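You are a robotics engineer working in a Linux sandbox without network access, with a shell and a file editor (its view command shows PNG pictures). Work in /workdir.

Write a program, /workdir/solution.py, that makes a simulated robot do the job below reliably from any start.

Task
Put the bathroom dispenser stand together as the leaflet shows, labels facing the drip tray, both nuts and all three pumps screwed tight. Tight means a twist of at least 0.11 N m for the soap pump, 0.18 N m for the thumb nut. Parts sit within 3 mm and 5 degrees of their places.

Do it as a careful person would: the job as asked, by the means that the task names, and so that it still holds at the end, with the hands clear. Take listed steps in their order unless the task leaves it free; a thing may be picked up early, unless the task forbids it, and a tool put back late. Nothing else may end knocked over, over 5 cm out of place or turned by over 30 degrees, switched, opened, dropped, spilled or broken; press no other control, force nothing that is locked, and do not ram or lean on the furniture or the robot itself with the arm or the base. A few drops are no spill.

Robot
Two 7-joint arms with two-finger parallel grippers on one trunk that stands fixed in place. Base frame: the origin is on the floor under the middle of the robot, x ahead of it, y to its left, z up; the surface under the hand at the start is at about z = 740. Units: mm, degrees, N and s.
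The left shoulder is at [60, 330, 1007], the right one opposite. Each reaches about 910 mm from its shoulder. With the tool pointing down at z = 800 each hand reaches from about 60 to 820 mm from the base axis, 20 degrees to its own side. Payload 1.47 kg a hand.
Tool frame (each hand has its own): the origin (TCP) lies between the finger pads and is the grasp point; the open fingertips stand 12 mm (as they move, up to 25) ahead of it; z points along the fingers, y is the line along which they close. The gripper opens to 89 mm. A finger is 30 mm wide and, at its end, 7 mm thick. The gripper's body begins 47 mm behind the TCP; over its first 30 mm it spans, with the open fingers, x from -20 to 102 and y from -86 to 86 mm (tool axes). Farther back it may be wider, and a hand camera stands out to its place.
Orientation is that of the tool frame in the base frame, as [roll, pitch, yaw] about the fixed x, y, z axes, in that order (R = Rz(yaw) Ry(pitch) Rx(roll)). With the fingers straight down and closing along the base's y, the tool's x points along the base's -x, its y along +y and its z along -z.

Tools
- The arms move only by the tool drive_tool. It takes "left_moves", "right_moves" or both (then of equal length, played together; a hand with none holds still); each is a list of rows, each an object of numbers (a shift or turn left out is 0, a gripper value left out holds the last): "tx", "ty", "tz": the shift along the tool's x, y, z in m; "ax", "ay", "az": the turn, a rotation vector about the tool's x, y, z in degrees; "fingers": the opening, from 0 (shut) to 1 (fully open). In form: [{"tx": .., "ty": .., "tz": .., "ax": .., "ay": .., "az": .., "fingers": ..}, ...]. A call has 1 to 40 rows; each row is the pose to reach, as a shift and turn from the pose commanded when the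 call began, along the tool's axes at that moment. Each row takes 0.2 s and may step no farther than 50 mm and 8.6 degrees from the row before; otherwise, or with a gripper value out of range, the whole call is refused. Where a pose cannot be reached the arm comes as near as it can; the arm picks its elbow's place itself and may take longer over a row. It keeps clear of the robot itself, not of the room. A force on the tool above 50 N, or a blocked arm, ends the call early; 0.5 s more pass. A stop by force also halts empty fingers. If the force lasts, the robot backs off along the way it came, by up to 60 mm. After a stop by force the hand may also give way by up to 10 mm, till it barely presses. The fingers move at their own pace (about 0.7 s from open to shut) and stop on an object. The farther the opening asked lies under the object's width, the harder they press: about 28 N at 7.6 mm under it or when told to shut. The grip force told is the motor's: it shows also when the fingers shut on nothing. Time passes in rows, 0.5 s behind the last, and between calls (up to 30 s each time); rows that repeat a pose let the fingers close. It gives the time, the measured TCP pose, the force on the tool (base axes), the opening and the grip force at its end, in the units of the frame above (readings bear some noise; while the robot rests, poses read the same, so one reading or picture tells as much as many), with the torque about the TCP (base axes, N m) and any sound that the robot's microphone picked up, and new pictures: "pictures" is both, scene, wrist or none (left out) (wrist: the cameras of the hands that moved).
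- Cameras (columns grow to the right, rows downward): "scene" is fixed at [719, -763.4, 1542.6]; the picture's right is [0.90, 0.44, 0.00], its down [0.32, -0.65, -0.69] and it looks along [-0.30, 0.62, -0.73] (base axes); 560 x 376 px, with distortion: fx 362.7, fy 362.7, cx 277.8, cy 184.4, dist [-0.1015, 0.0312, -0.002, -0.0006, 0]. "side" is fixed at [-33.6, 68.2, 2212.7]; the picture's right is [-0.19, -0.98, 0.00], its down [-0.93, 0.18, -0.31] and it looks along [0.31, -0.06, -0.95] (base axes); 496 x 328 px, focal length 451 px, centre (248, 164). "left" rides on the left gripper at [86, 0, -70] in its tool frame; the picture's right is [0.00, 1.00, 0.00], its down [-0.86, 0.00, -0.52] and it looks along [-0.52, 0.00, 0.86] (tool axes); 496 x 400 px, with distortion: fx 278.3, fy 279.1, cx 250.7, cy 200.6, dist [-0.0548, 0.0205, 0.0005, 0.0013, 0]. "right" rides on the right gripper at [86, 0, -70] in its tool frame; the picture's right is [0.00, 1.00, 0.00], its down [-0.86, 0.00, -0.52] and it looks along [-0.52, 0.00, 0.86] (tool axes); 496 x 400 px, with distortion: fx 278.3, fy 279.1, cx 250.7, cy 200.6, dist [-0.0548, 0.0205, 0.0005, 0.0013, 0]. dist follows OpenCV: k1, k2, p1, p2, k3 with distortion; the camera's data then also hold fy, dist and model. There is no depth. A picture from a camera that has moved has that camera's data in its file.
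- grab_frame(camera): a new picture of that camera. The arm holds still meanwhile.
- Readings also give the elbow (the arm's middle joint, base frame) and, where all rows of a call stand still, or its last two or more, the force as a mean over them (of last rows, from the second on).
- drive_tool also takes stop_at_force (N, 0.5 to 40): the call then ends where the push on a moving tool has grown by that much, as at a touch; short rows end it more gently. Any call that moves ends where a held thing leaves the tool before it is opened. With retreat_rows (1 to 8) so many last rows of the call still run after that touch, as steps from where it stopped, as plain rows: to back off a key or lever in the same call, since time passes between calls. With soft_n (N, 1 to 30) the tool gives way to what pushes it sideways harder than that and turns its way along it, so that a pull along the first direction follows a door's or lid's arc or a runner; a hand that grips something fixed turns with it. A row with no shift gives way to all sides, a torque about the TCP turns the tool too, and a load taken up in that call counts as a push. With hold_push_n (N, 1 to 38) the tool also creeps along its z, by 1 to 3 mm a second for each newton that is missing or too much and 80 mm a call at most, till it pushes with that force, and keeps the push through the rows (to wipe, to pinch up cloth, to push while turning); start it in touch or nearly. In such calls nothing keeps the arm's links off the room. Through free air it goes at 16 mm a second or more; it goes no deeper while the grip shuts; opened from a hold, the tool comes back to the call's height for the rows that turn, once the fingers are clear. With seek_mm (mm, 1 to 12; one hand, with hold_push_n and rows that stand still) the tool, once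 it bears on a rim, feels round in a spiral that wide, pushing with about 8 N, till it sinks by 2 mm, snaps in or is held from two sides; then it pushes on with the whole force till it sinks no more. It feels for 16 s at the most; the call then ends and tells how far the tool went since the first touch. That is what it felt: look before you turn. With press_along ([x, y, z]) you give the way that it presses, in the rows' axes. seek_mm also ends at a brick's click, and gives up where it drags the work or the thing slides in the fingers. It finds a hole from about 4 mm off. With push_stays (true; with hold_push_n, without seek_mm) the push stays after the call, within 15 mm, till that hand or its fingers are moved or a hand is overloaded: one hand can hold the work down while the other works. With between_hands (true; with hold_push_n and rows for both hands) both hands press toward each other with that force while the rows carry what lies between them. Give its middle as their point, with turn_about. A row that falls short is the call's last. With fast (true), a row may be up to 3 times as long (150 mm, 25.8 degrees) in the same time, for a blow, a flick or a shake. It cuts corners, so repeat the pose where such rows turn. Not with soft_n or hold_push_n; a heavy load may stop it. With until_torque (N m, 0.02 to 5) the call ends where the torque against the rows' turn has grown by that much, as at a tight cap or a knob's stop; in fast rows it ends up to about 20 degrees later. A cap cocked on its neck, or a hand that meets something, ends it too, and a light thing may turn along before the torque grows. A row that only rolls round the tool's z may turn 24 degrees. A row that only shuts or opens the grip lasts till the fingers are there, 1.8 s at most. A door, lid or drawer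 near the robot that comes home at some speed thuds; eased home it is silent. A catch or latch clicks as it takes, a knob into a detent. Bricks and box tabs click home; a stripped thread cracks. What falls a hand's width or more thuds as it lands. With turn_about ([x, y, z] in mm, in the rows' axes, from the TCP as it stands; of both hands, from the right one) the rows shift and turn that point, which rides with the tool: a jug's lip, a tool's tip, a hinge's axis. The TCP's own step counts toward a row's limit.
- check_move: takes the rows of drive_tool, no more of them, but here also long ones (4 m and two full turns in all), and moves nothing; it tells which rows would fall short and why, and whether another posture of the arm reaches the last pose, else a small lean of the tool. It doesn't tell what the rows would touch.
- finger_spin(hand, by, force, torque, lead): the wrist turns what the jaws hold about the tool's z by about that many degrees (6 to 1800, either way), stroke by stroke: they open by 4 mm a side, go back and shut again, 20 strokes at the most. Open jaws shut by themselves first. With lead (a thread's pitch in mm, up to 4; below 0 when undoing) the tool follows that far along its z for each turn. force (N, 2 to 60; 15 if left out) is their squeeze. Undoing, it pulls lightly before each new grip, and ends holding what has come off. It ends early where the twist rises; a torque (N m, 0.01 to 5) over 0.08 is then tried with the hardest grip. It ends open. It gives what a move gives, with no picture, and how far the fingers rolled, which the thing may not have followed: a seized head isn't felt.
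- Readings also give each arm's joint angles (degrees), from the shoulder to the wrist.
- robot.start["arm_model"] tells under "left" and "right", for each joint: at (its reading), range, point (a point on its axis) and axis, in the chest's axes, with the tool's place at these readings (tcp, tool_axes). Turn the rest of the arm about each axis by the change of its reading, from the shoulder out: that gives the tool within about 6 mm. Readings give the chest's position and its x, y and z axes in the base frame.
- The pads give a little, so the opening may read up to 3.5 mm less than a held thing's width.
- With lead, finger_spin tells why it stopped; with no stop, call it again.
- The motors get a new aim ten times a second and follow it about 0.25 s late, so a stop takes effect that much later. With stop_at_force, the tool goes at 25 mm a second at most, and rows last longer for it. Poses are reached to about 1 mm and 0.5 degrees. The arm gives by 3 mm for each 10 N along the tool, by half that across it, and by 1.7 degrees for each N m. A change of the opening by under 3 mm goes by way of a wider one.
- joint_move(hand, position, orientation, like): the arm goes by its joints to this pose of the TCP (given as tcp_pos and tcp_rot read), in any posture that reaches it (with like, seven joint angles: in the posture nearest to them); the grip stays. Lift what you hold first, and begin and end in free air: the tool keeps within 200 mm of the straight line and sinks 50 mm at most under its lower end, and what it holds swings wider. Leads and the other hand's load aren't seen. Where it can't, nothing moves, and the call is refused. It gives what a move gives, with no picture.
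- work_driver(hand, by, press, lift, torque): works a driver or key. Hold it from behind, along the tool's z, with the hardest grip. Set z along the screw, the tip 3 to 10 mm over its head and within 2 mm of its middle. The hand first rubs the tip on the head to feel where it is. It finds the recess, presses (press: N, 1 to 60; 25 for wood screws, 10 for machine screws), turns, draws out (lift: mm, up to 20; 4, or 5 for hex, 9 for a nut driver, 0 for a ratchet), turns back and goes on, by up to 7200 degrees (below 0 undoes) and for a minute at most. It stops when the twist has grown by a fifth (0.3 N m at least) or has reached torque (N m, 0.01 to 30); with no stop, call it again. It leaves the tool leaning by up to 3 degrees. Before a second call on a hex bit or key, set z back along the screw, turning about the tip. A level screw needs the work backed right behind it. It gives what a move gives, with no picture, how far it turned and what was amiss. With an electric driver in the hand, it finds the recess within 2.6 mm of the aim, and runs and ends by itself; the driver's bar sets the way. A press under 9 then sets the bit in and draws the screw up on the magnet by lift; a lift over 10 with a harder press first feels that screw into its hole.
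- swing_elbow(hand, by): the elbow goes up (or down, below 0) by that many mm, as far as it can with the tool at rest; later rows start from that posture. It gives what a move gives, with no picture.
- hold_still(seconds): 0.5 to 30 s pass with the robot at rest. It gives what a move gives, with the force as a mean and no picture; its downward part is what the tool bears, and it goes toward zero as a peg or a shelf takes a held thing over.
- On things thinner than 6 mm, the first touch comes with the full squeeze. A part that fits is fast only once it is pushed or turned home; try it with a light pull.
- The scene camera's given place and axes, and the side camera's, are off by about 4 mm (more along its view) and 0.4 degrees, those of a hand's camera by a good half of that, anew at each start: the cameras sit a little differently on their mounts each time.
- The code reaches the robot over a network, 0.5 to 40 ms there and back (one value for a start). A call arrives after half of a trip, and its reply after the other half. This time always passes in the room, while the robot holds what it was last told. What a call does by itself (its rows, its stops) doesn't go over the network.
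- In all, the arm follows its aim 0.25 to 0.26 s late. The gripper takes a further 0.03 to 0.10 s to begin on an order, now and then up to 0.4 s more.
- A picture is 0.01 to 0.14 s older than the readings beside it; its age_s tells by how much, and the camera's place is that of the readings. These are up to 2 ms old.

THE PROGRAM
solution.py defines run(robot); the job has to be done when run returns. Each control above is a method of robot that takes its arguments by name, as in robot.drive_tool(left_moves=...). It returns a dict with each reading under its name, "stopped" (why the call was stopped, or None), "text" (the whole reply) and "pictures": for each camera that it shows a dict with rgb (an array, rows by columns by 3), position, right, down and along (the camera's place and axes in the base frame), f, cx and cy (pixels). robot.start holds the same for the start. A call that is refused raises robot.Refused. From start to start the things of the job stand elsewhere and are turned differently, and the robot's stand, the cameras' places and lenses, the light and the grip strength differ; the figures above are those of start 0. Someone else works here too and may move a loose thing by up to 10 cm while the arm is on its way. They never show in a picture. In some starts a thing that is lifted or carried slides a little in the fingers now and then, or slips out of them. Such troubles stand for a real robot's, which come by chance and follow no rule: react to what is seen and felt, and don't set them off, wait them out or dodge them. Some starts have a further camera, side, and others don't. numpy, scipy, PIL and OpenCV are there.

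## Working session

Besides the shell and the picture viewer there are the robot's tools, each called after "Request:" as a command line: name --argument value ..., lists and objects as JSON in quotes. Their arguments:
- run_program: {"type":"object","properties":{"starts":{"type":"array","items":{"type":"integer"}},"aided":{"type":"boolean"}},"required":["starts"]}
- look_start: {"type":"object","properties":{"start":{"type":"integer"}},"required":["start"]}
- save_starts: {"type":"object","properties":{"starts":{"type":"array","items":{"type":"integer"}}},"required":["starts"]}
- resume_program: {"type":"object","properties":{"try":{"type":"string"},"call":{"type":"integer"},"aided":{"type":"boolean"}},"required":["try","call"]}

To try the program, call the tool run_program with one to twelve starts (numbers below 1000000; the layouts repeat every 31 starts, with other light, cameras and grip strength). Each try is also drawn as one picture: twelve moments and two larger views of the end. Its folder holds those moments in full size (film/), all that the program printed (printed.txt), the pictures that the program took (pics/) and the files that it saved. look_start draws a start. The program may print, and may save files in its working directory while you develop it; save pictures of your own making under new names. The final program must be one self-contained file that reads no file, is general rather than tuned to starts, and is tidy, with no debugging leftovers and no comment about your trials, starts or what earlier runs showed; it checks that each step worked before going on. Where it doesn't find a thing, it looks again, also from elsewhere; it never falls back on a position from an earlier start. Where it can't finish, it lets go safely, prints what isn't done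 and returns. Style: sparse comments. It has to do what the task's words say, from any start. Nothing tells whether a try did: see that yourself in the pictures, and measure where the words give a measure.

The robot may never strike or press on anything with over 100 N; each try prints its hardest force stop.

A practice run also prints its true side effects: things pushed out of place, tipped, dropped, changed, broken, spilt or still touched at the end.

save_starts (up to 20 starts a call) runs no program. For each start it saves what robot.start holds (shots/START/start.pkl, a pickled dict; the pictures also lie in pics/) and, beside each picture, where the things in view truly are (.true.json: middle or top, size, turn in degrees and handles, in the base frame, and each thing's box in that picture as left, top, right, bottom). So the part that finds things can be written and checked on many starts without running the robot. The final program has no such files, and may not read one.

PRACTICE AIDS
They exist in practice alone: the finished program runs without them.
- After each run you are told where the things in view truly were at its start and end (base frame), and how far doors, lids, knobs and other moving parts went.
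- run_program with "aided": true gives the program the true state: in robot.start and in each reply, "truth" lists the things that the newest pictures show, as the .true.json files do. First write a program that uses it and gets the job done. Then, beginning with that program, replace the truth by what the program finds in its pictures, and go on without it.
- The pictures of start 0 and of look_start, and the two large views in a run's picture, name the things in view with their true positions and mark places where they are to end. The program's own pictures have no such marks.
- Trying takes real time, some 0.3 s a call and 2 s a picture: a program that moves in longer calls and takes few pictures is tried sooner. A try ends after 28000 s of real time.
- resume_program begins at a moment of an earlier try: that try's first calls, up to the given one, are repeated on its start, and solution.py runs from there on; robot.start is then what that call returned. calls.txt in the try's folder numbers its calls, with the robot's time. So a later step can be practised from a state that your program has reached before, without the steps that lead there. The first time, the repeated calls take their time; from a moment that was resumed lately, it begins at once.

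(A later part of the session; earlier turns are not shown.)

```bash
cd /workdir && cat src/p5_room.py
```

```text
# ---------------------------------------------------------------- room to move
# Hands and arms are clouds of balls: rows of x, y, z and radius.

DOWN = frame(np.diag([-1.0, 1.0, -1.0]))
TRUNK_FRONT, AMPLE, SAG = 150.0, 30.0, 25.0


def box_balls(box, margin):
    radius = min(box.half.min(), 14)
    centres = box.mid + lattice(*[np.linspace(-s, s, int(np.ceil(1.6 * s / radius)) + 1) for s in box.half - radius])
    return np.c_[centres, np.full(len(centres), radius + margin)]


@functools.cache
def hand_balls(opening):
    tip, y = finger_reach(opening), opening / 2
    finger = np.vstack([box_balls(Box(15, (y, y + 6.5), (tip - 45, tip)), 0),
                        box_balls(Box(9, (y, y + 13), (tip - 45, tip - 12)), 0),
                        box_balls(Box(17, (y, y + 19), (tip - 52, tip - 38)), 2),
                        box_balls(Box(17, (20, 54 + 0.38 * opening), (-75, -40)), 3)])
    body = [Box((-25, 33), 52, (-150, -45)), Box((-56, -33), 18, (-115, -80)),
            Box((77, 112), 13, (-96, -64)), Box((37, 95), 13, (-128, -88))]
    wrist = [(0, 0, -back, 46) for back in (135, 165, 195, 225, 255)]
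    return np.vstack([finger, finger * [1, -1, 1, 1], *(box_balls(box, 5) for box in body), wrist])


def placed(poses, points):
    return points[:, :3] @ np.swapaxes(poses[..., :3, :3], -1, -2) + poses[..., None, :3, 3]


def shifted(pose, shifts):
    poses = np.tile(pose, (len(shifts), 1, 1))
    poses[:, :3, 3] += shifts
    return poses


def gaps(centres, radii, things, table=TABLE, trunk=TRUNK_FRONT, most=AMPLE):
    """How far each ball is from the things, the table and the trunk."""
    radii = np.broadcast_to(radii, centres.shape[:-1]).ravel()
    flat = centres.reshape(-1, 3)
    result = np.minimum(np.minimum(flat[:, 2] - table, flat[:, 0] - trunk) - radii, most)
    for thing in things:
        corners = apply(thing.pose, thing.bounds.corners)
        near = np.flatnonzero(flat[:, 2] - radii < corners[:, 2].max() + most)
        for k in (0, 1):
            near = near[np.abs(flat[near, k] - corners[:, k].mean()) - radii[near] < np.ptp(corners[:, k]) / 2 + most]
        if len(near):
            found = thing.distance(flat[near], radii[near] + most) - radii[near]
            result[near] = np.minimum(result[near], found)
    return result.reshape(centres.shape[:-1])


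def hand_gap(poses, opening, things, **limits):
    balls = hand_balls(round(opening))
    return gaps(placed(poses, balls), balls[:, 3], things, **limits).min(-1)


def arm_gap(arm, joints, things):
    links, chain = arm.chain.links(joints), arm.chain
    elbow, wrist = (placed(links[:, k], chain.points[k:k + 1]) for k in (3, 5))
    parts = np.linspace(0, 1, 8)[:, None]
    centres = elbow + parts * (wrist - elbow)
    return gaps(centres, 58, things, trunk=-np.inf).min(-1)


def strain(joints):
    """How awkward postures are; infinite where they are of no use."""
    bend, twist, pitch, roll = joints[..., 3], np.abs(joints[..., 4]), joints[..., 5], np.abs(joints[..., 6])
    cost = (ramp(bend, 65, 40) + 2 * ramp(twist, 50, 125) + ramp(pitch, 100, 128) + 1.5 * ramp(pitch, 25, 5)
            + ramp(roll, 130, 168))
    return np.where((twist < 125) & (pitch > -50) & (pitch < 128) & (roll < 168), cost, np.inf)


def way_length(a, b):
    return np.abs(a - b).max(-1) / 100


def slide(arm, joints, pose, way, opening, things, least):
    """The posture at the end of a straight shift of the hand; None where reach or room is lacking."""
    count = int(norm(way) / 9) + 1
    poses = shifted(pose, np.linspace(0, 1, count + 1)[1:, None] * way)
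    path = arm.chain.solve(poses, joints)
    if not np.isfinite(strain(path)).all() or np.abs(np.diff(np.vstack([joints, path]), axis=0)).max() > 9:
        return None
    if hand_gap(poses, opening, things).min() < least or arm_gap(arm, path, things).min() < 0:
        return None
    return path[-1]


def climb(arm, joints):
    """Postures that lift the hand in steps of 10 mm: straight up as far as the arm can, then from the shoulder."""
    pose, path = arm.chain.forward(joints[None])[0], [joints]
    step = np.degrees(10 / max(norm((pose[:3, 3] - arm.chain.shoulder)[:2]), 300))
    for posture in arm.chain.solve(shifted(pose, np.arange(10, 500, 10)[:, None] * UP), joints):
        if not np.isfinite(strain(posture)) or np.abs(posture - path[-1]).max() > 9:
            pitch = np.cos(np.radians(path[-1][4])) * (path[-1][5] < 125)
            posture = path[-1] + step * np.array([0, -1, 0, 0, 0, pitch, 0])
        path.append(posture)


def route(arm, end, opening, things, load=None):
    """Postures that lead to this one, as low as there is room, and the room at each; load is points in the tool frame."""
    def room(path, sag=0):
        poses = arm.chain.forward(path)
        carried = AMPLE if load is None else gaps(placed(poses, load) - sag * UP, 0, things).min(-1)
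        return np.minimum(np.minimum(hand_gap(poses, opening, things), arm_gap(arm, path, things) + 10), carried)

    climbs = [climb(arm, joints) for joints in (arm.posture, end)]
    heights = [arm.chain.forward(path[:1])[0, 2, 3] for path in climbs]
    for height in (0, 840, 880, 920, 960, 1000, 1050, 1120, 1200):
        up, down = (path[:max(0, int(height - z) // 10) + 1] for path, z in zip(climbs, heights))
        across = np.linspace(up[-1], down[-1], int(np.abs(up[-1] - down[-1]).max() / 2) + 2)
        rooms = [room(up), room(across, SAG), room(down)]
        done = np.linspace(0, 8 * np.abs(up[-1] - down[-1]).max(), len(across))
        needed = np.minimum(np.minimum(rooms[0][0] + 0.2 * done, rooms[2][0] + 0.2 * done[::-1]), 22)
        if np.all(rooms[1] > needed - 2) and all(gap.min() > min(gap[0], 8) - 2 for gap in rooms[::2]):
            return np.vstack([up, across, down[::-1]]), np.r_[rooms[0], rooms[1], rooms[2][::-1]]
    return None


def camera_poses(point, distance, ways):
    """Tool poses that look at the point from these directions, with the point above the fingers in the picture."""
    return np.array([frame(aimed(-way, side * np.cross(UP, way)), point + distance * way) @ turn(x=-12)
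                     for way in ways for side in (1, -1)]) @ inverse(CAMERA)


def directions(*rises):
    return np.vstack([circle(12) * np.cos(rise) + UP * np.sin(rise) for rise in np.radians(rises)])


# ---------------------------------------------------------------- plans for moving a thing

APPROACH_GAP, RELEASE_GAP = 14, 8


class Target:
    """Poses at which a thing may be set down, on a base or else on the table.

    Gates are the heights at which the hand lines up on the way down; slack is how high the thing may be let go.
    """

    def __init__(self, poses, base=None, gates=(), slack=4, costs=0, from_above=False):
        self.local, self.base, self.gates, self.slack = np.array(poses), base, gates, slack
        self.costs, self.from_above, self.hover = costs + np.zeros(len(poses)), from_above, max((15, *gates)) + 28

    @property
    def poses(self):
        return self.base.pose @ self.local if self.base else self.local


Grasp = collections.namedtuple("Grasp", "pose width cost")
Pick = collections.namedtuple("Pick", "arm grasp approach joints lift")
Place = collections.namedtuple("Place", "target index joints retreat")


@functools.cache
def grasps_of(kind):
    """The tool poses, in a thing's frame, that its holds allow."""
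    thing, result = kind(pose=np.eye(4)), []
    for point, way, width, depths, cost in kind.holds:
        for rank, depth in enumerate(depths):
            poses = np.array([frame(aimed(-UP, side * np.cross(UP, way)), point) @ turn(y=lean)
                              @ shift(z=depth - finger_reach(width)) for side in (1, -1) for lean in range(0, 360, 15)])
            centres = [(placed(poses, balls), balls[:, 3])
                       for balls in (hand_balls(round(width + gap)) for gap in (3, APPROACH_GAP))]
            free = np.min([(thing.distance(c, 60) - radii).min(1) for c, radii in centres], 0) > 0.5
            result += [Grasp(pose, width, cost + 0.6 * rank) for pose in poses[free]]
    return result


def exits(thing, things):
    """The shifts that draw a thing clear of its neighbours."""
    ways = [45 * UP] + [110 * way + rise * UP for rise in (30, 8) for way in circle(16)]
    skin = apply(thing.pose, thing.skin(6))
    now = gaps(skin, 0, things, table=0)
    parts = np.linspace(0, 1, 13)[1:, None, None]
    free = (way for way in ways if np.all(gaps(skin + parts * way, 0, things, table=0) > np.minimum(now, 0) - 2.5))
    first = next(free, None)
    return [] if first is None else [first] if first is ways[0] else [first, *free]


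def plan_pick(arm, thing, grasp, things, lifts):
    pose, opening = thing.pose @ grasp.pose, grasp.width + APPROACH_GAP
    joints = arm.chain.solve(pose)
    if not np.isfinite(strain(joints[0])) or arm_gap(arm, joints, things)[0] < 0:
        return None
    if min(hand_gap(pose, width, things) for width in (opening, grasp.width)) < 0.8:
        return None
    lift = next((way for way in lifts if slide(arm, joints[0], pose, way, grasp.width, things, 0.5) is not None), None)
    for approach in (-75 * pose[:3, 2], 75 * UP, 75 * unit(UP - pose[:3, 2])) if lift is not None else ():
        standoff = slide(arm, joints[0], pose, approach, opening, things + [thing], 0.8)
        if standoff is not None:
            return Pick(arm, grasp, approach, standoff, lift)
    return None


def plan_place(arm, thing, grasp, target, index, things):
    set_down = copy.copy(thing)
    set_down.pose = target.poses[index]
    pose, opening = shift(z=target.slack / 2) @ set_down.pose @ grasp.pose, grasp.width + RELEASE_GAP
    joints = arm.chain.solve(pose)
    if not np.isfinite(strain(joints[0])) or arm_gap(arm, joints, things)[0] < 0:
        return None
    hover = slide(arm, joints[0], pose, target.hover * UP, grasp.width, things, -1.5)
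    for retreat in (-60 * pose[:3, 2], 60 * UP, 60 * unit(UP - pose[:3, 2])) if hover is not None else ():
        if slide(arm, joints[0], pose, retreat, opening, things + [set_down], -1.5) is not None:
            return Place(target, index, hover, retreat)
    return None


def pose_cost(poses, joints):
    """Favours an easy posture, a hand that points down and a camera that is not under it."""
    lean, camera = np.degrees(np.arccos(np.clip(-poses[..., 2, 2], -1, 1))), poses[..., 2, 0]
    return np.where(lean < 100, strain(joints) + lean / 40 + 2 * ramp(camera, -0.4, -0.9), np.inf)


def pick_options(arms, thing, things):
    """Rows of arm, grasp, posture and cost for the likeliest ways to take a thing."""
    options, grasps = [], grasps_of(type(thing))
    for width in {grasp.width for grasp in grasps}:
        chosen = [grasp for grasp in grasps if grasp.width == width]
        poses = thing.pose @ np.array([grasp.pose for grasp in chosen])
        kept = np.flatnonzero(poses[:, 2, 2] < 0.15)
        kept = kept[hand_gap(poses[kept], width, []) > 0.8]
        room = np.minimum(*(hand_gap(poses[kept], width + gap, things, most=8) for gap in (0, APPROACH_GAP)))
        kept, room = kept[room > 0.8], room[room > 0.8]
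        for arm in arms if len(kept) else ():
            joints = arm.chain.solve(poses[kept])
            costs = pose_cost(poses[kept], joints) + way_length(joints, arm.joints) + 3 * ramp(room, 4, 0.8)
            options += [(arm, chosen[i], posture, cost + chosen[i].cost)
                        for i, posture, cost in zip(kept, joints, costs) if np.isfinite(cost)]
    return sorted(options, key=lambda option: option[3])[:4000 // max(1, len(arms))]


def pairings(options, target, things):
    """Pairs of an option's and a target pose's number, the likeliest first."""
    options, rows = options[:max(40, 9000 // len(target.local))], []
    for number, (arm, grasp, joints, cost) in enumerate(options):
        if not target.from_above or grasp.pose[2, 2] < -0.99:
            poses = shift(z=target.slack / 2) @ target.poses @ grasp.pose
            if poses[0, 2, 2] < 0.18 or target.base is None:
                ends = arm.chain.solve(poses)
                costs = cost + target.costs + pose_cost(poses, ends) + way_length(ends, joints)
                rows += [(costs[i], number, i, poses[i], grasp.width) for i in np.flatnonzero(np.isfinite(costs))]
    rows.sort(key=lambda row: row[0])
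    for first in range(0, min(len(rows), 1500), 100):
        batch = [(cost, number, i, hand_gap(pose, width + RELEASE_GAP, things, most=8))
                 for cost, number, i, pose, width in rows[first:first + 100]]
        batch.sort(key=lambda row: row[0] + 3 * ramp(row[3], 5, -1.5))
        yield from (row[1:3] for row in batch if row[3] > -1.5)


def plan_move(arms, thing, target, things, accept=lambda pose: True, lifts=None):
    """A pick and a place that bring the thing to the target, or None."""
    lifts = lifts or exits(thing, things)
    options = pick_options(arms, thing, things) if lifts else []
    pick_for = functools.cache(lambda number: plan_pick(options[number][0], thing, options[number][1], things, lifts))
    accepted = functools.cache(lambda index: accept(target.poses[index]))
    for number, index in pairings(options, target, things):
        pick = pick_for(number)
        place = pick and plan_place(pick.arm, thing, pick.grasp, target, index, things)
        if place and accepted(index):
            return pick, place
    return None


def free_spots(thing, things, area, liked, count=60):
    """A target of resting poses on the open table; liked gives a cost for each place."""
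    spots = lattice(*(np.arange(low, high, 30) for low, high in area), (TABLE,))
    skin, poses, costs = thing.skin(30), [], []
    for rest, yaw in itertools.product(thing.set_downs, range(0, 360, 30)):
        turned = shifted(turn(z=yaw) @ rest, spots)
        points = placed(turned, skin)
        room = gaps(points, 0, things, table=0, most=60).min(1)
        inside = np.all((points[..., :2] > area[:, 0]) & (points[..., :2] < area[:, 1]), (1, 2))
        cost = np.where(inside & (room > 15), 3 * ramp(room, 60, 15) + liked(spots), np.inf)
        best = np.argsort(cost)[:3 * count // (12 * len(thing.set_downs)):3]
        poses += [turned[i] for i in best if np.isfinite(cost[i])]
        costs += [cost[i] for i in best if np.isfinite(cost[i])]
    if not poses:
        raise Trouble(f"there is no room on the table for the {thing.name}")
    return Target(poses, costs=np.array(costs))


# ---------------------------------------------------------------- plans for sliding the stand

UPRIGHT_REACH, FRICTION_RADIUS = 688.0, 120.0


def spare_reach(arms, poses):
    """The reach left to an upright hand at the farthest place where something is screwed on."""
    places = placed(poses, lattice(SOCKETS + POSTS, (ROW,), (0,)))[..., :2]
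    return UPRIGHT_REACH - np.min([norm(places - arm.chain.shoulder[:2]) for arm in arms], 0).max(-1)


def dragged(pose, hook, pulls, steps=8):
    """The stand's poses along the way, for each straight pull at this point of it."""
    poses = [np.tile(pose, (len(pulls), 1, 1))]
    for _ in range(steps):
        lever = poses[-1][:, :3, :3] @ hook
        angles = np.cross(lever, pulls / steps)[:, 2] / (FRICTION_RADIUS ** 2 + hook @ hook)
        moved = about(UP, np.zeros(3), np.degrees(angles)) @ poses[-1]
        moved[:, :3, 3] = poses[-1][:, :3, 3] + lever + pulls / steps - moved[:, :3, :3] @ hook
        poses.append(moved)
    return np.stack(poses, 1)


def plan_drag(arms, stand, things, area):
    """Arm, hooked tool pose, pull, the stand's poses on the way and the loose things that are in it."""
    pulls = lattice(np.arange(-260, 41, 20), np.arange(-280, 281, 20), (0,))
    rim, options = Box(142, 55, (6, 6.1)).skin(20)[::2], []
    for socket in SOCKETS:
        hook = np.array([socket, ROW, 0])
        poses = dragged(stand.pose, hook, pulls)
        ends = placed(poses[:, -1], rim)
        spare = spare_reach(arms, poses[:, -1])
        for i in np.flatnonzero((spare > 0) & (ends[..., 0].min(1) > area[0, 0] - 30)):
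            swept = placed(poses[i], rim)
            close = [t for t in things if gaps(swept[1:], 0, [t], table=0).min()
                     < min(25 if isinstance(t, Bottle) else 12, gaps(swept[0], 0, [t], table=0).min() - 1)]
            if all(t.loose for t in close):
                cost = norm(pulls[i]) / 100 + 1.5 * len(close) + 2 * ramp(spare[i], 30, 0)
                options.append((cost, socket, pulls[i], poses[i], close))
    for _, socket, pull, poses, close in sorted(options, key=lambda option: option[0])[:150]:
        rest = [t for t in things if t not in close]
        for arm, yaw in itertools.product(arms, (0, 180, 90, -90)):
            tool = stand.pose @ shift(socket, ROW, PLATE + 2 + finger_reach(0)) @ turn(z=yaw) @ DOWN
            joints = arm.chain.solve(tool)[0]
            posts = [solid.distance(placed(inverse(stand.pose) @ tool, hand_balls(0))) - hand_balls(0)[:, 3]
                     for solid in stand.solids[5:]]
            if strain(joints) < 2 and np.min(posts) > 8 and all(
                    slide(arm, joints, tool, way, 0, rest, 4) is not None for way in (pull + 22 * unit(pull), 70 * UP)):
                return arm, tool, pull, poses, close
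    return None
```

```bash
cd /workdir && cat src/p6_cell.py
```

```text
# ---------------------------------------------------------------- moving about and finding things

SURVEY = ((440, 130), (700, 130), (700, 430), (440, 440))
WHOLE_TABLE = ((230, 1000), (-720, 720))


class Cell:
    """The arms, and what is known of the things. A thing without a pose has not been found."""

    def __init__(self, robot):
        state = dict(robot.start)
        self.arms = [Arm(robot, state, side) for side in ("right", "left")]
        self.busy, self.held, self.stand_measured = None, None, False
        self.stand, self.tray, self.bar, self.holder = Stand(), Tray(), Bar(), Holder()
        self.bottles = [Bottle("shampoo", "green"), Bottle("conditioner", "cream"), Bottle("body wash", "brown")]
        self.nuts, self.pumps = [Nut() for _ in POSTS], [Pump() for _ in SOCKETS]
        self.parts = [self.bar, self.tray, *self.bottles, *self.pumps, *self.nuts]
        self.leaflet, self.rest = Leaflet(), Rest()
        self.things = [self.leaflet, self.holder, self.rest, self.stand, *self.parts]
        self.area = np.array([(440.0, 800.0), (-450.0, 450.0)])

    def known(self, *but):
        return [thing for thing in self.things if thing.pose is not None and thing not in but]

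    def parking(self, arm):
        return arm.chain.solve(upright(300, 560 * arm.outward, 180 + 40 * arm.outward, 1150) @ DOWN)[0]

    def park(self):
        if self.busy:
            arm = self.busy
            self.go(arm, self.parking(arm), 0)
            self.busy = None
            if np.abs(arm.joints - self.parking(arm)).max() > 40:
                arm.jump(self.parking(arm))

    def go(self, arm, joints, opening=None):
        """Brings one arm to a posture, with the other out of its way."""
        if self.busy is not arm:
            self.park()
            self.busy = arm
        things, load = self.known(self.held), self.held and apply(self.held.local, self.held.skin(10))
        if opening is not None and hand_gap(arm.pose, opening, things) > 5:
            arm.asked = opening
        for _ in range(3):
            arm.raise_elbow()
            way = route(arm, joints, arm.opening if self.held else arm.asked, things, load)
            if way is None:
                raise Trouble(f"the {arm.side} arm has no free way")
            stopped = arm.travel(*way)
            if stopped != FELL_SHORT:
                break
        if stopped:
            raise Trouble(f"the {arm.side} arm was stopped on its way")
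        if opening not in (None, arm.asked):
            arm.grip(opening)

    def look(self):
        return self.busy.look(self.area[0, 0])

    def look_at(self, point, distance, ways=directions(75, 55), arms=None, but=None):
        """A view of the point from the handiest of these directions."""
        options, things = [], self.known()
        poses = np.vstack([camera_poses(point, distance * part, ways) for part in (1, 1.25)])
        eyes = placed(poses, CAMERA[None, :3, 3])[:, 0]
        marks = point + 15 * np.r_[circle(6), [UP]]
        hidden = [np.any([marks[:, 2] < 0] + [t.hides(eye, marks) for t in things if t is not but], 0) for eye in eyes]
        costs = 6 * np.mean(hidden, 1) + norm(eyes - point) / distance * 3 + 99 * (hand_gap(poses, 0, things) < 22)
        for arm in arms or self.arms:
            joints = arm.chain.solve(poses)
            total = costs + strain(joints) + 2 * way_length(joints, arm.joints) + 2 * (arm is not self.busy)
            options += [(cost, arm, posture) for cost, posture in zip(total, joints) if cost < 99]
        for _, arm, joints in sorted(options, key=lambda option: option[0])[:12]:
            if route(arm, joints, arm.asked, things) is not None:
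                self.go(arm, joints, 0)
                return self.look()
        return None

    def look_round(self, point, distance, count, rises, **choices):
        """Views of the point from several sides, as far as they can be had."""
        views, ways = [], directions(*rises)
        while len(views) < count and len(ways):
            view = self.look_at(point, distance, ways, **choices)
            if view is None:
                break
            views.append(view)
            ways = ways[unit(ways[:, :2]) @ unit((view.eye - point)[:2]) < 0.4]
        return views

    def survey(self):
        views, camera = [], frame(aimed(-UP, (0, -1, 0)))
        for arm in self.arms:
            for x, y in SURVEY:
                joints = arm.chain.solve(shift(x, y * arm.outward, TABLE + 425) @ camera @ inverse(CAMERA))[0]
                self.go(arm, joints, 0)
                views.append(self.look())
        return views

    def spot(self, thing, views, region, count=5):
        """Searches the views for a thing; True if it shows there."""
        found = bool(views) and search(thing, views, self.known(thing, *thing.riders), region, count) > thing.sure
        thing.pose, thing.views = (thing.pose, list(views)) if found else (None, [])
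        thing.label_found = False
        return found

    def around(self, point, reach, beyond):
        """The region about a point, as far as it is on the table."""
        limits = self.area + [-beyond, beyond]
        return np.clip(point[:2, None] + [-reach, reach], limits[:, :1], limits[:, 1:])

    def hunt(self, thing, near=None, anywhere=True):
        """Looks for a thing: where it was last, over the whole table, then round whatever could hide it."""
        before = thing.pose
        if near is not None:
            spot = np.r_[np.clip(near[:2], *self.area.T), TABLE + 20]
            for distance, count, beyond in ((330, 1, 0), (270, 3, 90)):
                views = self.look_round(spot, distance, count, (75, 55))
                if self.spot(thing, views, self.around(spot, 220, beyond)):
                    return
                thing.pose = before
        if anywhere and self.spot(thing, self.survey(), WHOLE_TABLE):
            return
        for cover in [self.holder, self.stand, *self.pumps, self.tray, self.bar]:
            if cover.pose is not None and cover is not thing and not cover.fitted:
                spot = np.r_[cover.middle[:2], TABLE + 30]
                views = self.look_round(spot, 260, 4, (60, 45), but=cover)
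                for some in (views, *itertools.combinations(views, 2)):
                    if self.spot(thing, some, self.around(spot, 60 + norm(cover.bounds.half), 50), 8):
                        return
        raise Trouble(f"the {thing.name} is nowhere to be seen")

    def confirm(self, thing, view):
        """Refines a thing's pose with a new view; False if that doesn't show it there."""
        before, things = thing.pose, self.known()
        earlier = [v for v in thing.views if v.sees(thing.corners, ()).any()][-3:] if isinstance(thing, Pump) else []
        settle(thing, earlier + [view], things)
        if edge_support(thing, [view], things) * np.sqrt(shade_support(thing, [view], things)) < 0.7 * thing.sure:
            thing.pose = before
            return False
        thing.views = thing.views[-8:] + [view]
        if norm(rotation_between(before, thing.pose)) > 25:
            thing.label_found = False
        return True

    def check(self, thing, view):
        """Makes sure of a thing and its loose neighbours; False if it took further looking."""
        lost = [] if self.confirm(thing, view) else [thing]
        for other in self.known(thing):
            near = other.loose and not other.fitted and other.distance(thing.corners).min() < 70
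            if near and view.sees(other.corners, self.known(other)).mean() > 0.7 and not self.confirm(other, view):
                lost.append(other)
        for other in lost:
            self.hunt(other, other.middle)
        return not lost

    def check_stand(self, view):
        """A single view can't place the stand well, but it can tell that the stand has been moved."""
        pose, things = self.stand.pose, self.known()
        fit(self.stand, [view], things, freedom((1.5, 1.5, 0), (0, 0, 0.5)), (2, 1))
        support = EdgeMatch(self.stand, view, things, 2).support()
        self.stand.pose = pose
        if (support.sum() + 15) / (len(support) + 30) < 0.26:
            self.stand_measured = False
            raise Trouble("the stand is not where it was")

    def measure_stand(self):
        stand = self.stand
        for _ in range(3):
            if stand.pose is None:
                self.hunt(stand)
            before, views = stand.pose, self.look_round(stand.middle - 35 * UP, 250, 4, (70, 50), but=stand)
            if views and fit(stand, views, self.known(), FLAT, (8, 4, 2, 1.2, 0.8)) > 0.36:
                self.stand_measured = True
                return
            if not self.spot(stand, views, self.around(before[:3, 3], 150, 50)):
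                stand.pose = before
                self.hunt(stand, stand.middle)
        raise Trouble("the stand doesn't show well")

    def read_label(self, bottle):
        ways = directions(55, 40)
        for _ in range(5):
            faces = find_label(bottle, self.known())
            if bottle.label_found:
                return
            view = self.look_at(bottle.middle, 230, ways[np.max(ways @ faces.T, 1) > 0.45], but=bottle)
            if view is None:
                return
            ways = ways[ways @ unit(view.eye - bottle.middle) < 0.97]
            if bottle.fitted:
                bottle.views.append(view)
            else:
                self.check(bottle, view)

    def get_bearings(self):
        """Finds the things, and the errors in the mounts of the hand cameras."""
        for arm in self.arms:
            arm.jump(self.parking(arm))
        views = self.survey()
        self.spot(self.leaflet, views, ((600, 1000), WHOLE_TABLE[1]))
        for thing in (self.holder, self.bar, self.tray, self.stand, *self.bottles):
            self.spot(thing, views, WHOLE_TABLE)
        if self.bar.pose is not None and self.bar.pose[2, 3] > TABLE + 5:
            self.rest.pose = self.bar.pose @ shift(z=TABLE - self.bar.pose[2, 3])
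        if self.stand.pose is None:
            self.hunt(self.stand)
        calibrate(self.known(self.leaflet, self.rest), views, self.known(), views[::len(SURVEY)])
        for thing in self.pumps + self.nuts:
            self.spot(thing, views, WHOLE_TABLE)
        self.area = np.transpose([f(np.vstack([t.corners for t in self.known(self.leaflet)])[:, :2], 0)
                                  for f in (np.min, np.max)])
        close = [view for arm in self.arms[::-1]
                 for view in self.look_round(self.stand.middle - 35 * UP, 240, 3, (70, 50), arms=[arm], but=self.stand)]
        flat = [t for t in self.known(self.leaflet, self.rest) if not isinstance(t, Pump)]
        calibrate(flat, views + close, self.known(), close, (4, 2, 1.2, 0.8, 0.8))
        self.stand_measured = True
        for thing in self.known():
            thing.views += close
        for thing in self.parts:
            if thing.pose is None:
                self.hunt(thing, anywhere=False)
```

```bash
cd /workdir && cat src/p7_job.py
```

```text
# ---------------------------------------------------------------- the job

PUMP_RESTING, PUMP_HOME, NUT_RESTING, NUT_HOME = BOTTLE_TOP - 68.4, BOTTLE_TOP - 74.0, STUD_TOP - 2.5, POST_TOP + BAR_TOP
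SCREWING_HEIGHT = TABLE + NUT_HOME + 29.2
TOUCH, STROKE = {"stop_at_force": 6}, 145

Thread = collections.namedtuple("Thread", "width opening lift needed aim")
NUT_THREAD, PUMP_THREAD = Thread(26.3, 38, 0, 0.18, 0.28), Thread(31.6, 46, 46, 0.11, 0.21)


class Job(Cell):
    taken_from = None

    def take(self, thing, pick):
        arm, goal, way = pick.arm, thing.pose @ pick.grasp.pose, unit(pick.approach)
        start = shift(*pick.approach) @ goal
        if norm((start - arm.aim)[:3, 3]) > 3 or norm(rotation_between(arm.aim, start)) > 2:
            arm.line(start)
        stopped = arm.line(shift(*5 * way) @ goal, **TOUCH) or arm.line_up(goal, 1, 1.5, **TOUCH)
        if stopped and norm((arm.pose - goal)[:3, 3]) > 5:
            arm.line(start)
            raise Trouble(f"the hand met something on its way to the {thing.name}")
        if abs(arm.grip(0) - pick.grasp.width) > 4.5:
            arm.grip(pick.grasp.width + APPROACH_GAP)
            arm.line(start)
            raise Trouble(f"the fingers missed the {thing.name}")
        self.held, self.taken_from, thing.views = thing, thing.pose, []
        thing.attach(arm)
        stopped, slipped = arm.slide(pick.lift, stop_at_force=14), abs(arm.opening - pick.grasp.width) > 4.5
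        if stopped or slipped:
            if arm.opening > 2.5:
                arm.line(goal, **TOUCH)
            self.let_go(self.taken_from, pick.grasp.width + APPROACH_GAP, pick.approach)
            self.hunt(thing, thing.middle)
            raise Trouble(f"the {thing.name} " + ("slipped" if slipped else "did not come free"))

    def let_go(self, pose, opening, retreat):
        self.held.attach(None)
        self.held.pose, self.held = pose, None
        self.busy.grip(opening)
        self.busy.slide(retreat)

    def in_hand(self, grasp, view):
        """Finds how the held thing sits in the fingers, in which it may have sunk or tilted; False if it doesn't show."""
        thing, tool, things = self.held, self.busy.pose, self.known()
        basis, sink = freedom((5, 0.15, 4), (0.3, 5, 0.3), tool[:3, :3]), -tool[2, :3] * [1, 0, 1]
        results = []
        for tilts in ((0,), (-12, 12, -25, 25)):
            for far, tilt in itertools.product((0, 8, 16, 26, 36, 46), tilts):
                thing.local = shift(*far * sink) @ turn(y=tilt) @ inverse(grasp.pose)
                if thing.bounds.distance(inverse(thing.local)[:3, 3] + 15 * thing.local[2, :3]) < 12:
                    support = fit(thing, [view], things, basis, (6, 3, 1.5, 1))
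                    moved = norm((thing.local - inverse(grasp.pose))[:3, 3])
                    results.append((support - 0.05 * ramp(moved, 3, 12), thing.local))
            support, thing.local = max(results, key=lambda result: result[0])
            if support > 0.45:
                break
        if support < 0.22:
            thing.local = inverse(grasp.pose)
        return support >= 0.22

    def lower(self, place, feel):
        """Lowers the held thing till it touches; False if that isn't at the height of its place."""
        arm, target = self.busy, place.target
        goal = target.poses[place.index] @ inverse(self.held.local)
        for height in target.gates:
            gate = shift(z=height) @ goal
            touched = arm.line(gate, **TOUCH) or arm.line_up(gate, **TOUCH)
            if touched:
                break
        else:
            touched = arm.slide(((goal - arm.pose)[2, 3] - 7) * UP, step=4, **TOUCH)
        if feel and (arm.pose - goal)[2, 3] > target.slack and arm.opening > 2.5:
            arm.drive([np.zeros(6)] * 2, hold_push_n=9, seek_mm=4, press_along=(-arm.pose[2, :3]).tolist())
        return target.base is None or touched and (arm.pose - goal)[2, 3] < target.slack

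    def put(self, thing, grasp, place):
        arm, target = self.busy, place.target
        self.go(arm, place.joints)
        for attempt in range(4):
            if arm.opening < 2.5 or target.base and abs(arm.opening - grasp.width) > 4.5:
                raise Trouble(f"the {thing.name} slipped")
            view = self.look()
            if not self.in_hand(grasp, view) and target.base:
                raise Trouble(f"the {thing.name} doesn't show in the hand")
            if target.base:
                self.check_stand(view)
            hover = shift(z=target.hover) @ target.poses[place.index] @ inverse(thing.local)
            if norm((hover - arm.aim)[:3, 3]) > 3 or norm(rotation_between(arm.aim, hover)) > 1:
                arm.line(hover, step=8)
            if self.lower(place, attempt > 0) and arm.opening > 2.5:
                self.let_go(target.poses[place.index], max(grasp.width, arm.opening) + RELEASE_GAP, place.retreat)
                return
            arm.line(hover)
        self.stand_measured = False
        raise Trouble(f"the {thing.name} does not go home")

    def carry(self, thing, plan):
        """Takes a thing after a fresh look at it, and sets it down; gives its target, or None if there is no plan."""
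        seen_from = None
        for _ in range(6):
            move = plan()
            if move is None:
                return None
            pick, place = move
            self.go(pick.arm, pick.joints, pick.grasp.width + APPROACH_GAP)
            if seen_from is not None and norm((pick.arm.pose - seen_from)[:3, 3]) < 60:
                break
            planned, seen_from = thing.pose, pick.arm.pose
            if not self.check(thing, self.look()):
                seen_from = None
            elif norm(thing.middle - apply(planned, thing.bounds.mid)) < 12 and (
                    norm(rotation_between(planned, thing.pose)) < 12):
                things = self.known(thing)
                pick = plan_pick(pick.arm, thing, pick.grasp, things, [pick.lift])
                if pick:
                    break
        else:
            raise Trouble(f"the {thing.name} does not stay where it is seen")
        self.take(thing, pick)
        self.put(thing, pick.grasp, place)
        if place.target.base is None:
            self.check(thing, self.look())
        return place.target

    def spots(self, thing, keep_clear=()):
        shoulders = [arm.chain.shoulder[:2] for arm in self.arms]

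        def liked(spots):
            reaches = np.array([norm(spots[:, :2] - shoulder) for shoulder in shoulders])
            return (2 * ramp(np.abs(reaches.min(0) - 460), 80, 220) + ramp(reaches.max(0), 600, 800)
                    + norm((spots - thing.middle)[:, :2]) / 400)

        return free_spots(thing, self.known(thing) + list(keep_clear), self.area, liked)

    def plan_step(self, thing, target, things, keep_clear=(), lifts=None):
        """A move to the target, or else to a place on the table, if possible one that leads on to the target."""
        def leads_on(pose):
            moved = copy.copy(thing)
            moved.pose = pose
            return next(tries) < 8 and plan_move(self.arms, moved, target, things) is not None

        if isinstance(thing, Bottle) and target and not thing.label_found:
            self.read_label(thing)
            target = target if thing.label_found else None
        move, tries = target and plan_move(self.arms, thing, target, things, lifts=lifts), itertools.count()
        if move is None:
            spots = self.spots(thing, keep_clear)
            move = target and plan_move(self.arms, thing, spots, things, leads_on, lifts)
            move = move or plan_move(self.arms, thing, spots, things, lifts=lifts)
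        return move

    def bring(self, thing, target=None, keep_clear=(), waiting=()):
        """Brings a thing to the target, or just out of the way; what hinders that is set aside first."""
        lifts = None
        for _ in range(7):
            if thing.pose is None:
                self.hunt(thing)
            reached = self.carry(thing, lambda: self.plan_step(thing, target, self.known(thing), keep_clear, lifts))
            if reached is None:
                near = [t for t in self.known(thing, *waiting)
                        if t.loose and not t.fitted and t.distance(thing.corners).min() < 60]
                near.sort(key=lambda t: (self.plan_step(thing, None, self.known(thing, t), keep_clear) is None,
                                         t.distance(apply(thing.pose, thing.skin(10))).min()))
                if near:
                    self.bring(near[0], None, keep_clear, (*waiting, thing))
                elif lifts is None:
                    lifts = [45 * UP]
                else:
                    break
            elif reached is target or target is None:
                return
        raise Trouble(f"the {thing.name} cannot be taken")

    def set_aside(self):
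        """Puts what the hand holds on the table, or else back where it was."""
        arm, thing = self.busy, self.held
        self.in_hand(Grasp(inverse(thing.local), arm.opening, 0), self.look())
        grasp, things = Grasp(inverse(thing.local), max(arm.opening, thing.holds[0][2]), 0), self.known(thing)
        for target in (self.spots(thing), Target([self.taken_from])):
            for _, index in pairings([(arm, grasp, arm.joints, 0)], target, things):
                place = plan_place(arm, thing, grasp, target, index, things)
                if place:
                    return self.put(thing, grasp, place)
        raise Trouble(f"the {thing.name} cannot be set down")

    def recover(self):
        """After a step went wrong: empties the hand, and finds what it had held and the stand."""
        arm, thing = self.busy, self.held
        if thing:
            if arm.opening > 2.5:
                self.set_aside()
            else:
                self.let_go(None, 0, max(0, TABLE + 160 - arm.pose[2, 3]) * UP)
            self.hunt(thing, arm.pose[:3, 3])
        if not self.stand_measured and self.stand.views:
            self.measure_stand()

    def insist(self, step, *arguments):
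        """True once the step has worked."""
        for _ in range(6):
            try:
                self.recover()
                step(*arguments)
                return True
            except Trouble as trouble:
                print(trouble)
        return False

    def finish(self):
        """Leaves the hands empty and clear."""
        with contextlib.suppress(Trouble):
            if self.held:
                self.set_aside()
        with contextlib.suppress(Trouble):
            if self.held:
                self.busy.slide(-300 * UP, **TOUCH)
                self.let_go(self.held.pose, self.busy.opening + APPROACH_GAP, -70 * self.busy.pose[:3, 2] + 30 * UP)
            self.park()

    def draw_stand_near(self):
        """Clears the stand, and slides it by a socket till an upright hand reaches every screw."""
        stand = self.stand
        for part in self.known(stand):
            if part.loose and not part.fitted and part.distance(apply(stand.pose, stand.skin(5))).min() < 6:
                self.bring(part)
        for _ in range(6):
            if spare_reach(self.arms, stand.pose) > -8:
                return
            plan = plan_drag(self.arms, stand, self.known(stand), self.area)
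            if plan is None:
                break
            arm, tool, pull, poses, hindrances = plan
            if hindrances:
                self.bring(hindrances[0], None, [Stand(pose) for pose in poses[::2]])
                continue
            self.go(arm, arm.chain.solve(shift(z=70) @ tool)[0], 0)
            self.check_stand(self.look())
            if arm.line(shift(z=26) @ tool, **TOUCH) or arm.line_up(shift(z=26) @ tool, 1.5, 2, **TOUCH):
                raise Trouble("the fingers did not get into the socket")
            arm.line(tool, **TOUCH)
            way = unit(pull)
            arm.slide(20 * way - 2 * UP, step=6)
            stopped = arm.slide(pull - 2 * UP, step=9)
            arm.slide(-17 * way + 4 * UP, step=6)
            arm.slide(70 * UP)
            stand.pose, self.stand_measured = poses[0 if stopped else -1], False
            self.measure_stand()
            if stopped:
                raise Trouble("the stand did not slide")
        raise Trouble("the stand cannot be brought within reach")

    def sits(self, part, pose, loose_by=(3, 3, 0), turned_by=3):
        """Looks whether a part is at this pose, from elsewhere too if it doesn't seem so."""
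        for attempt in range(3):
            view = self.look_at(part.middle, 220, directions(55, 40)[attempt::3], but=part) if attempt else self.look()
            part.pose = pose
            if view is not None:
                things, pump = self.known(), isinstance(part, Pump)
                variants = [pose] + (spout_turns(part, [view], things) if pump else [])
                support = best_fit(part, variants, [view], things, freedom(loose_by, (0, 0, turned_by)), (4, 2, 1))
                off = inverse(pose) @ part.pose
                if support > 0.25 and norm(off[:3, 3]) < 2.8 and (abs(yaw_of(off)) < 5 or turned_by > 5):
                    part.views = [view]
                    return True
        part.pose = pose
        return False

    def fix(self, part):
        part.attach(self.stand)
        self.stand.riders.append(part)

    def install(self, part, target):
        self.bring(part, target)
        pose = part.pose
        if not self.sits(part, pose):
            self.stand_measured = False
            self.hunt(part, part.middle)
            raise Trouble(f"the {part.name} does not sit in its place")
        self.fix(part)
        if isinstance(part, Bottle):
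            part.label_found = False
            self.read_label(part)
            if angle_between(part.pose[:3, 1], pose[:3, 1]) > 45:
                part.attach(None)
                self.stand.riders.remove(part)
                raise Trouble(f"the label of the {part.name} faces the wrong way")

    def tighten(self, arm, thread):
        """Turns on in small steps; True once the twist shows the thread to be tight."""
        twists = []
        while len(twists) < 14 and arm.wound < 168:
            arm.drive([(0, 0, 0, 0, 0, 3.5)] * 3)
            twists.append(arm.reading("torque")[2])
            if len(twists) > 1 and np.mean(twists[-2:]) > thread.aim:
                return True
        return len(twists) > 8 and np.mean(twists[-4:]) > thread.needed + 0.04

    def screw(self, part, thread):
        """Turns a part home from above, stroke by stroke. A spout is kept between the fingers."""
        centre = upright(*part.pose[:2, 3], 180, SCREWING_HEIGHT) @ DOWN
        top = shift(z=50) @ centre
        arm = min(self.arms, key=lambda a: strain(a.chain.solve(top, spare=2)[0]) + (a is not self.busy))
        middle = arm.chain.solve(top, spare=2)[0]
        sense = np.sign(arm.chain.axes[6] @ arm.chain.tool[:3, 2])
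        centre = centre @ turn(z=-sense * middle[6])
        spout = signed_angle(centre[:3, 0], part.pose[:3, 1], -UP)
        yaw = None
        for _ in range(14):
            start = (spout + STROKE) % 180 - STROKE if thread.lift else -STROKE
            goal = centre @ turn(z=start)
            if yaw is None:
                self.go(arm, np.r_[middle[:6], sense * start], thread.opening)
            else:
                arm.roll(start - yaw)
            from_above = thread.lift or yaw is None
            if from_above and arm.line(shift(z=4) @ goal, **TOUCH) or arm.line_up(goal, 1, 1.5, **TOUCH):
                arm.slide(60 * UP)
                raise Trouble(f"the fingers did not get round the {part.name}")
            if abs(arm.grip(0) - thread.width) > 4.5:
                arm.grip(thread.opening)
                arm.slide(60 * UP)
                raise Trouble(f"the fingers missed the {part.name}")
            tight = arm.roll(STROKE - start, hold_push_n=4, until_torque=0.13) and self.tighten(arm, thread)
            turned = (signed_angle(goal[:3, 0], arm.pose[:3, 0], -UP) + 15) % 360 - 15
            yaw, spout, part.pose = start + turned, spout + turned, part.pose @ turn(z=-turned)
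            arm.grip(thread.opening)
            if tight and thread.lift:
                # The bottle has turned along within its play, and is turned back to the middle of it.
                arm.grip(0)
                arm.roll(-3.5)
                arm.grip(thread.opening)
            if tight or thread.lift:
                arm.slide((60 if tight else thread.lift) * UP)
            if tight:
                return
        arm.slide(60 * UP)
        raise Trouble(f"the {part.name} does not get tight")

    def fasten(self, parts, target, home, thread):
        """Puts the handiest of these parts on its thread, unless one is there already, and screws it tight."""
        axis = target.poses[0, :3, 3]
        part = min((p for p in parts if not p.fitted), key=lambda p: np.inf if p.pose is None else norm(p.middle - axis))
        if part.pose is None or norm((part.pose[:3, 3] - axis)[:2]) > 4 or part.pose[2, 3] < axis[2] - 15:
            self.bring(part, target)
            if not self.sits(part, part.pose, (1, 1, 3), 10):
                self.hunt(part, part.middle)
                raise Trouble(f"the {part.name} did not stay on its thread")
        self.screw(part, thread)
        if not self.sits(part, upright(*part.pose[:2, 3], yaw_of(part.pose), target.base.pose[2, 3] + home), (1, 1, 3), 15):
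            raise Trouble(f"the {part.name} is not all the way down")
        self.fix(part)

    def steps(self):
        """What is to be done, in the leaflet's order."""
        stand, either_way = self.stand, [np.eye(4), turn(z=180)]
        any_way = np.array([turn(z=yaw) for yaw in range(0, 360, 15)])
        yield "finding the parts", self.get_bearings
        yield "bringing the stand within reach", self.draw_stand_near
        yield "drip tray", self.install, self.tray, Target(shift(0, TRAY_ROW, PLATE) @ either_way, stand, (16, 11), 8)
        for bottle, x in zip(self.bottles, SOCKETS):
            yield bottle.name, self.install, bottle, Target([shift(x, ROW, PLATE)], stand, (25, 22), 3)
        yield "lock bar", self.install, self.bar, Target(shift(0, ROW, POST_TOP) @ either_way, stand, (25, 22, 19), 4)
        for number, x in enumerate(POSTS, 1):
            target = Target(shift(x, ROW, NUT_RESTING) @ any_way[::2], stand, (6, 4), 2.5, from_above=True)
            yield f"thumb nut {number}", self.fasten, self.nuts, target, NUT_HOME, NUT_THREAD
        for bottle in self.bottles:
            target = Target(shift(z=PUMP_RESTING) @ any_way, bottle, (73, 10, 7), 3)
            yield f"pump of the {bottle.name}", self.fasten, self.pumps, target, PUMP_HOME, PUMP_THREAD


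def run(robot):
    job = Job(robot)
    steps = list(job.steps())
    while steps and job.insist(*steps[0][1:]):
        steps.pop(0)
    job.finish()
    if steps:
        print("Not done:", ", ".join(step[0] for step in steps))
```

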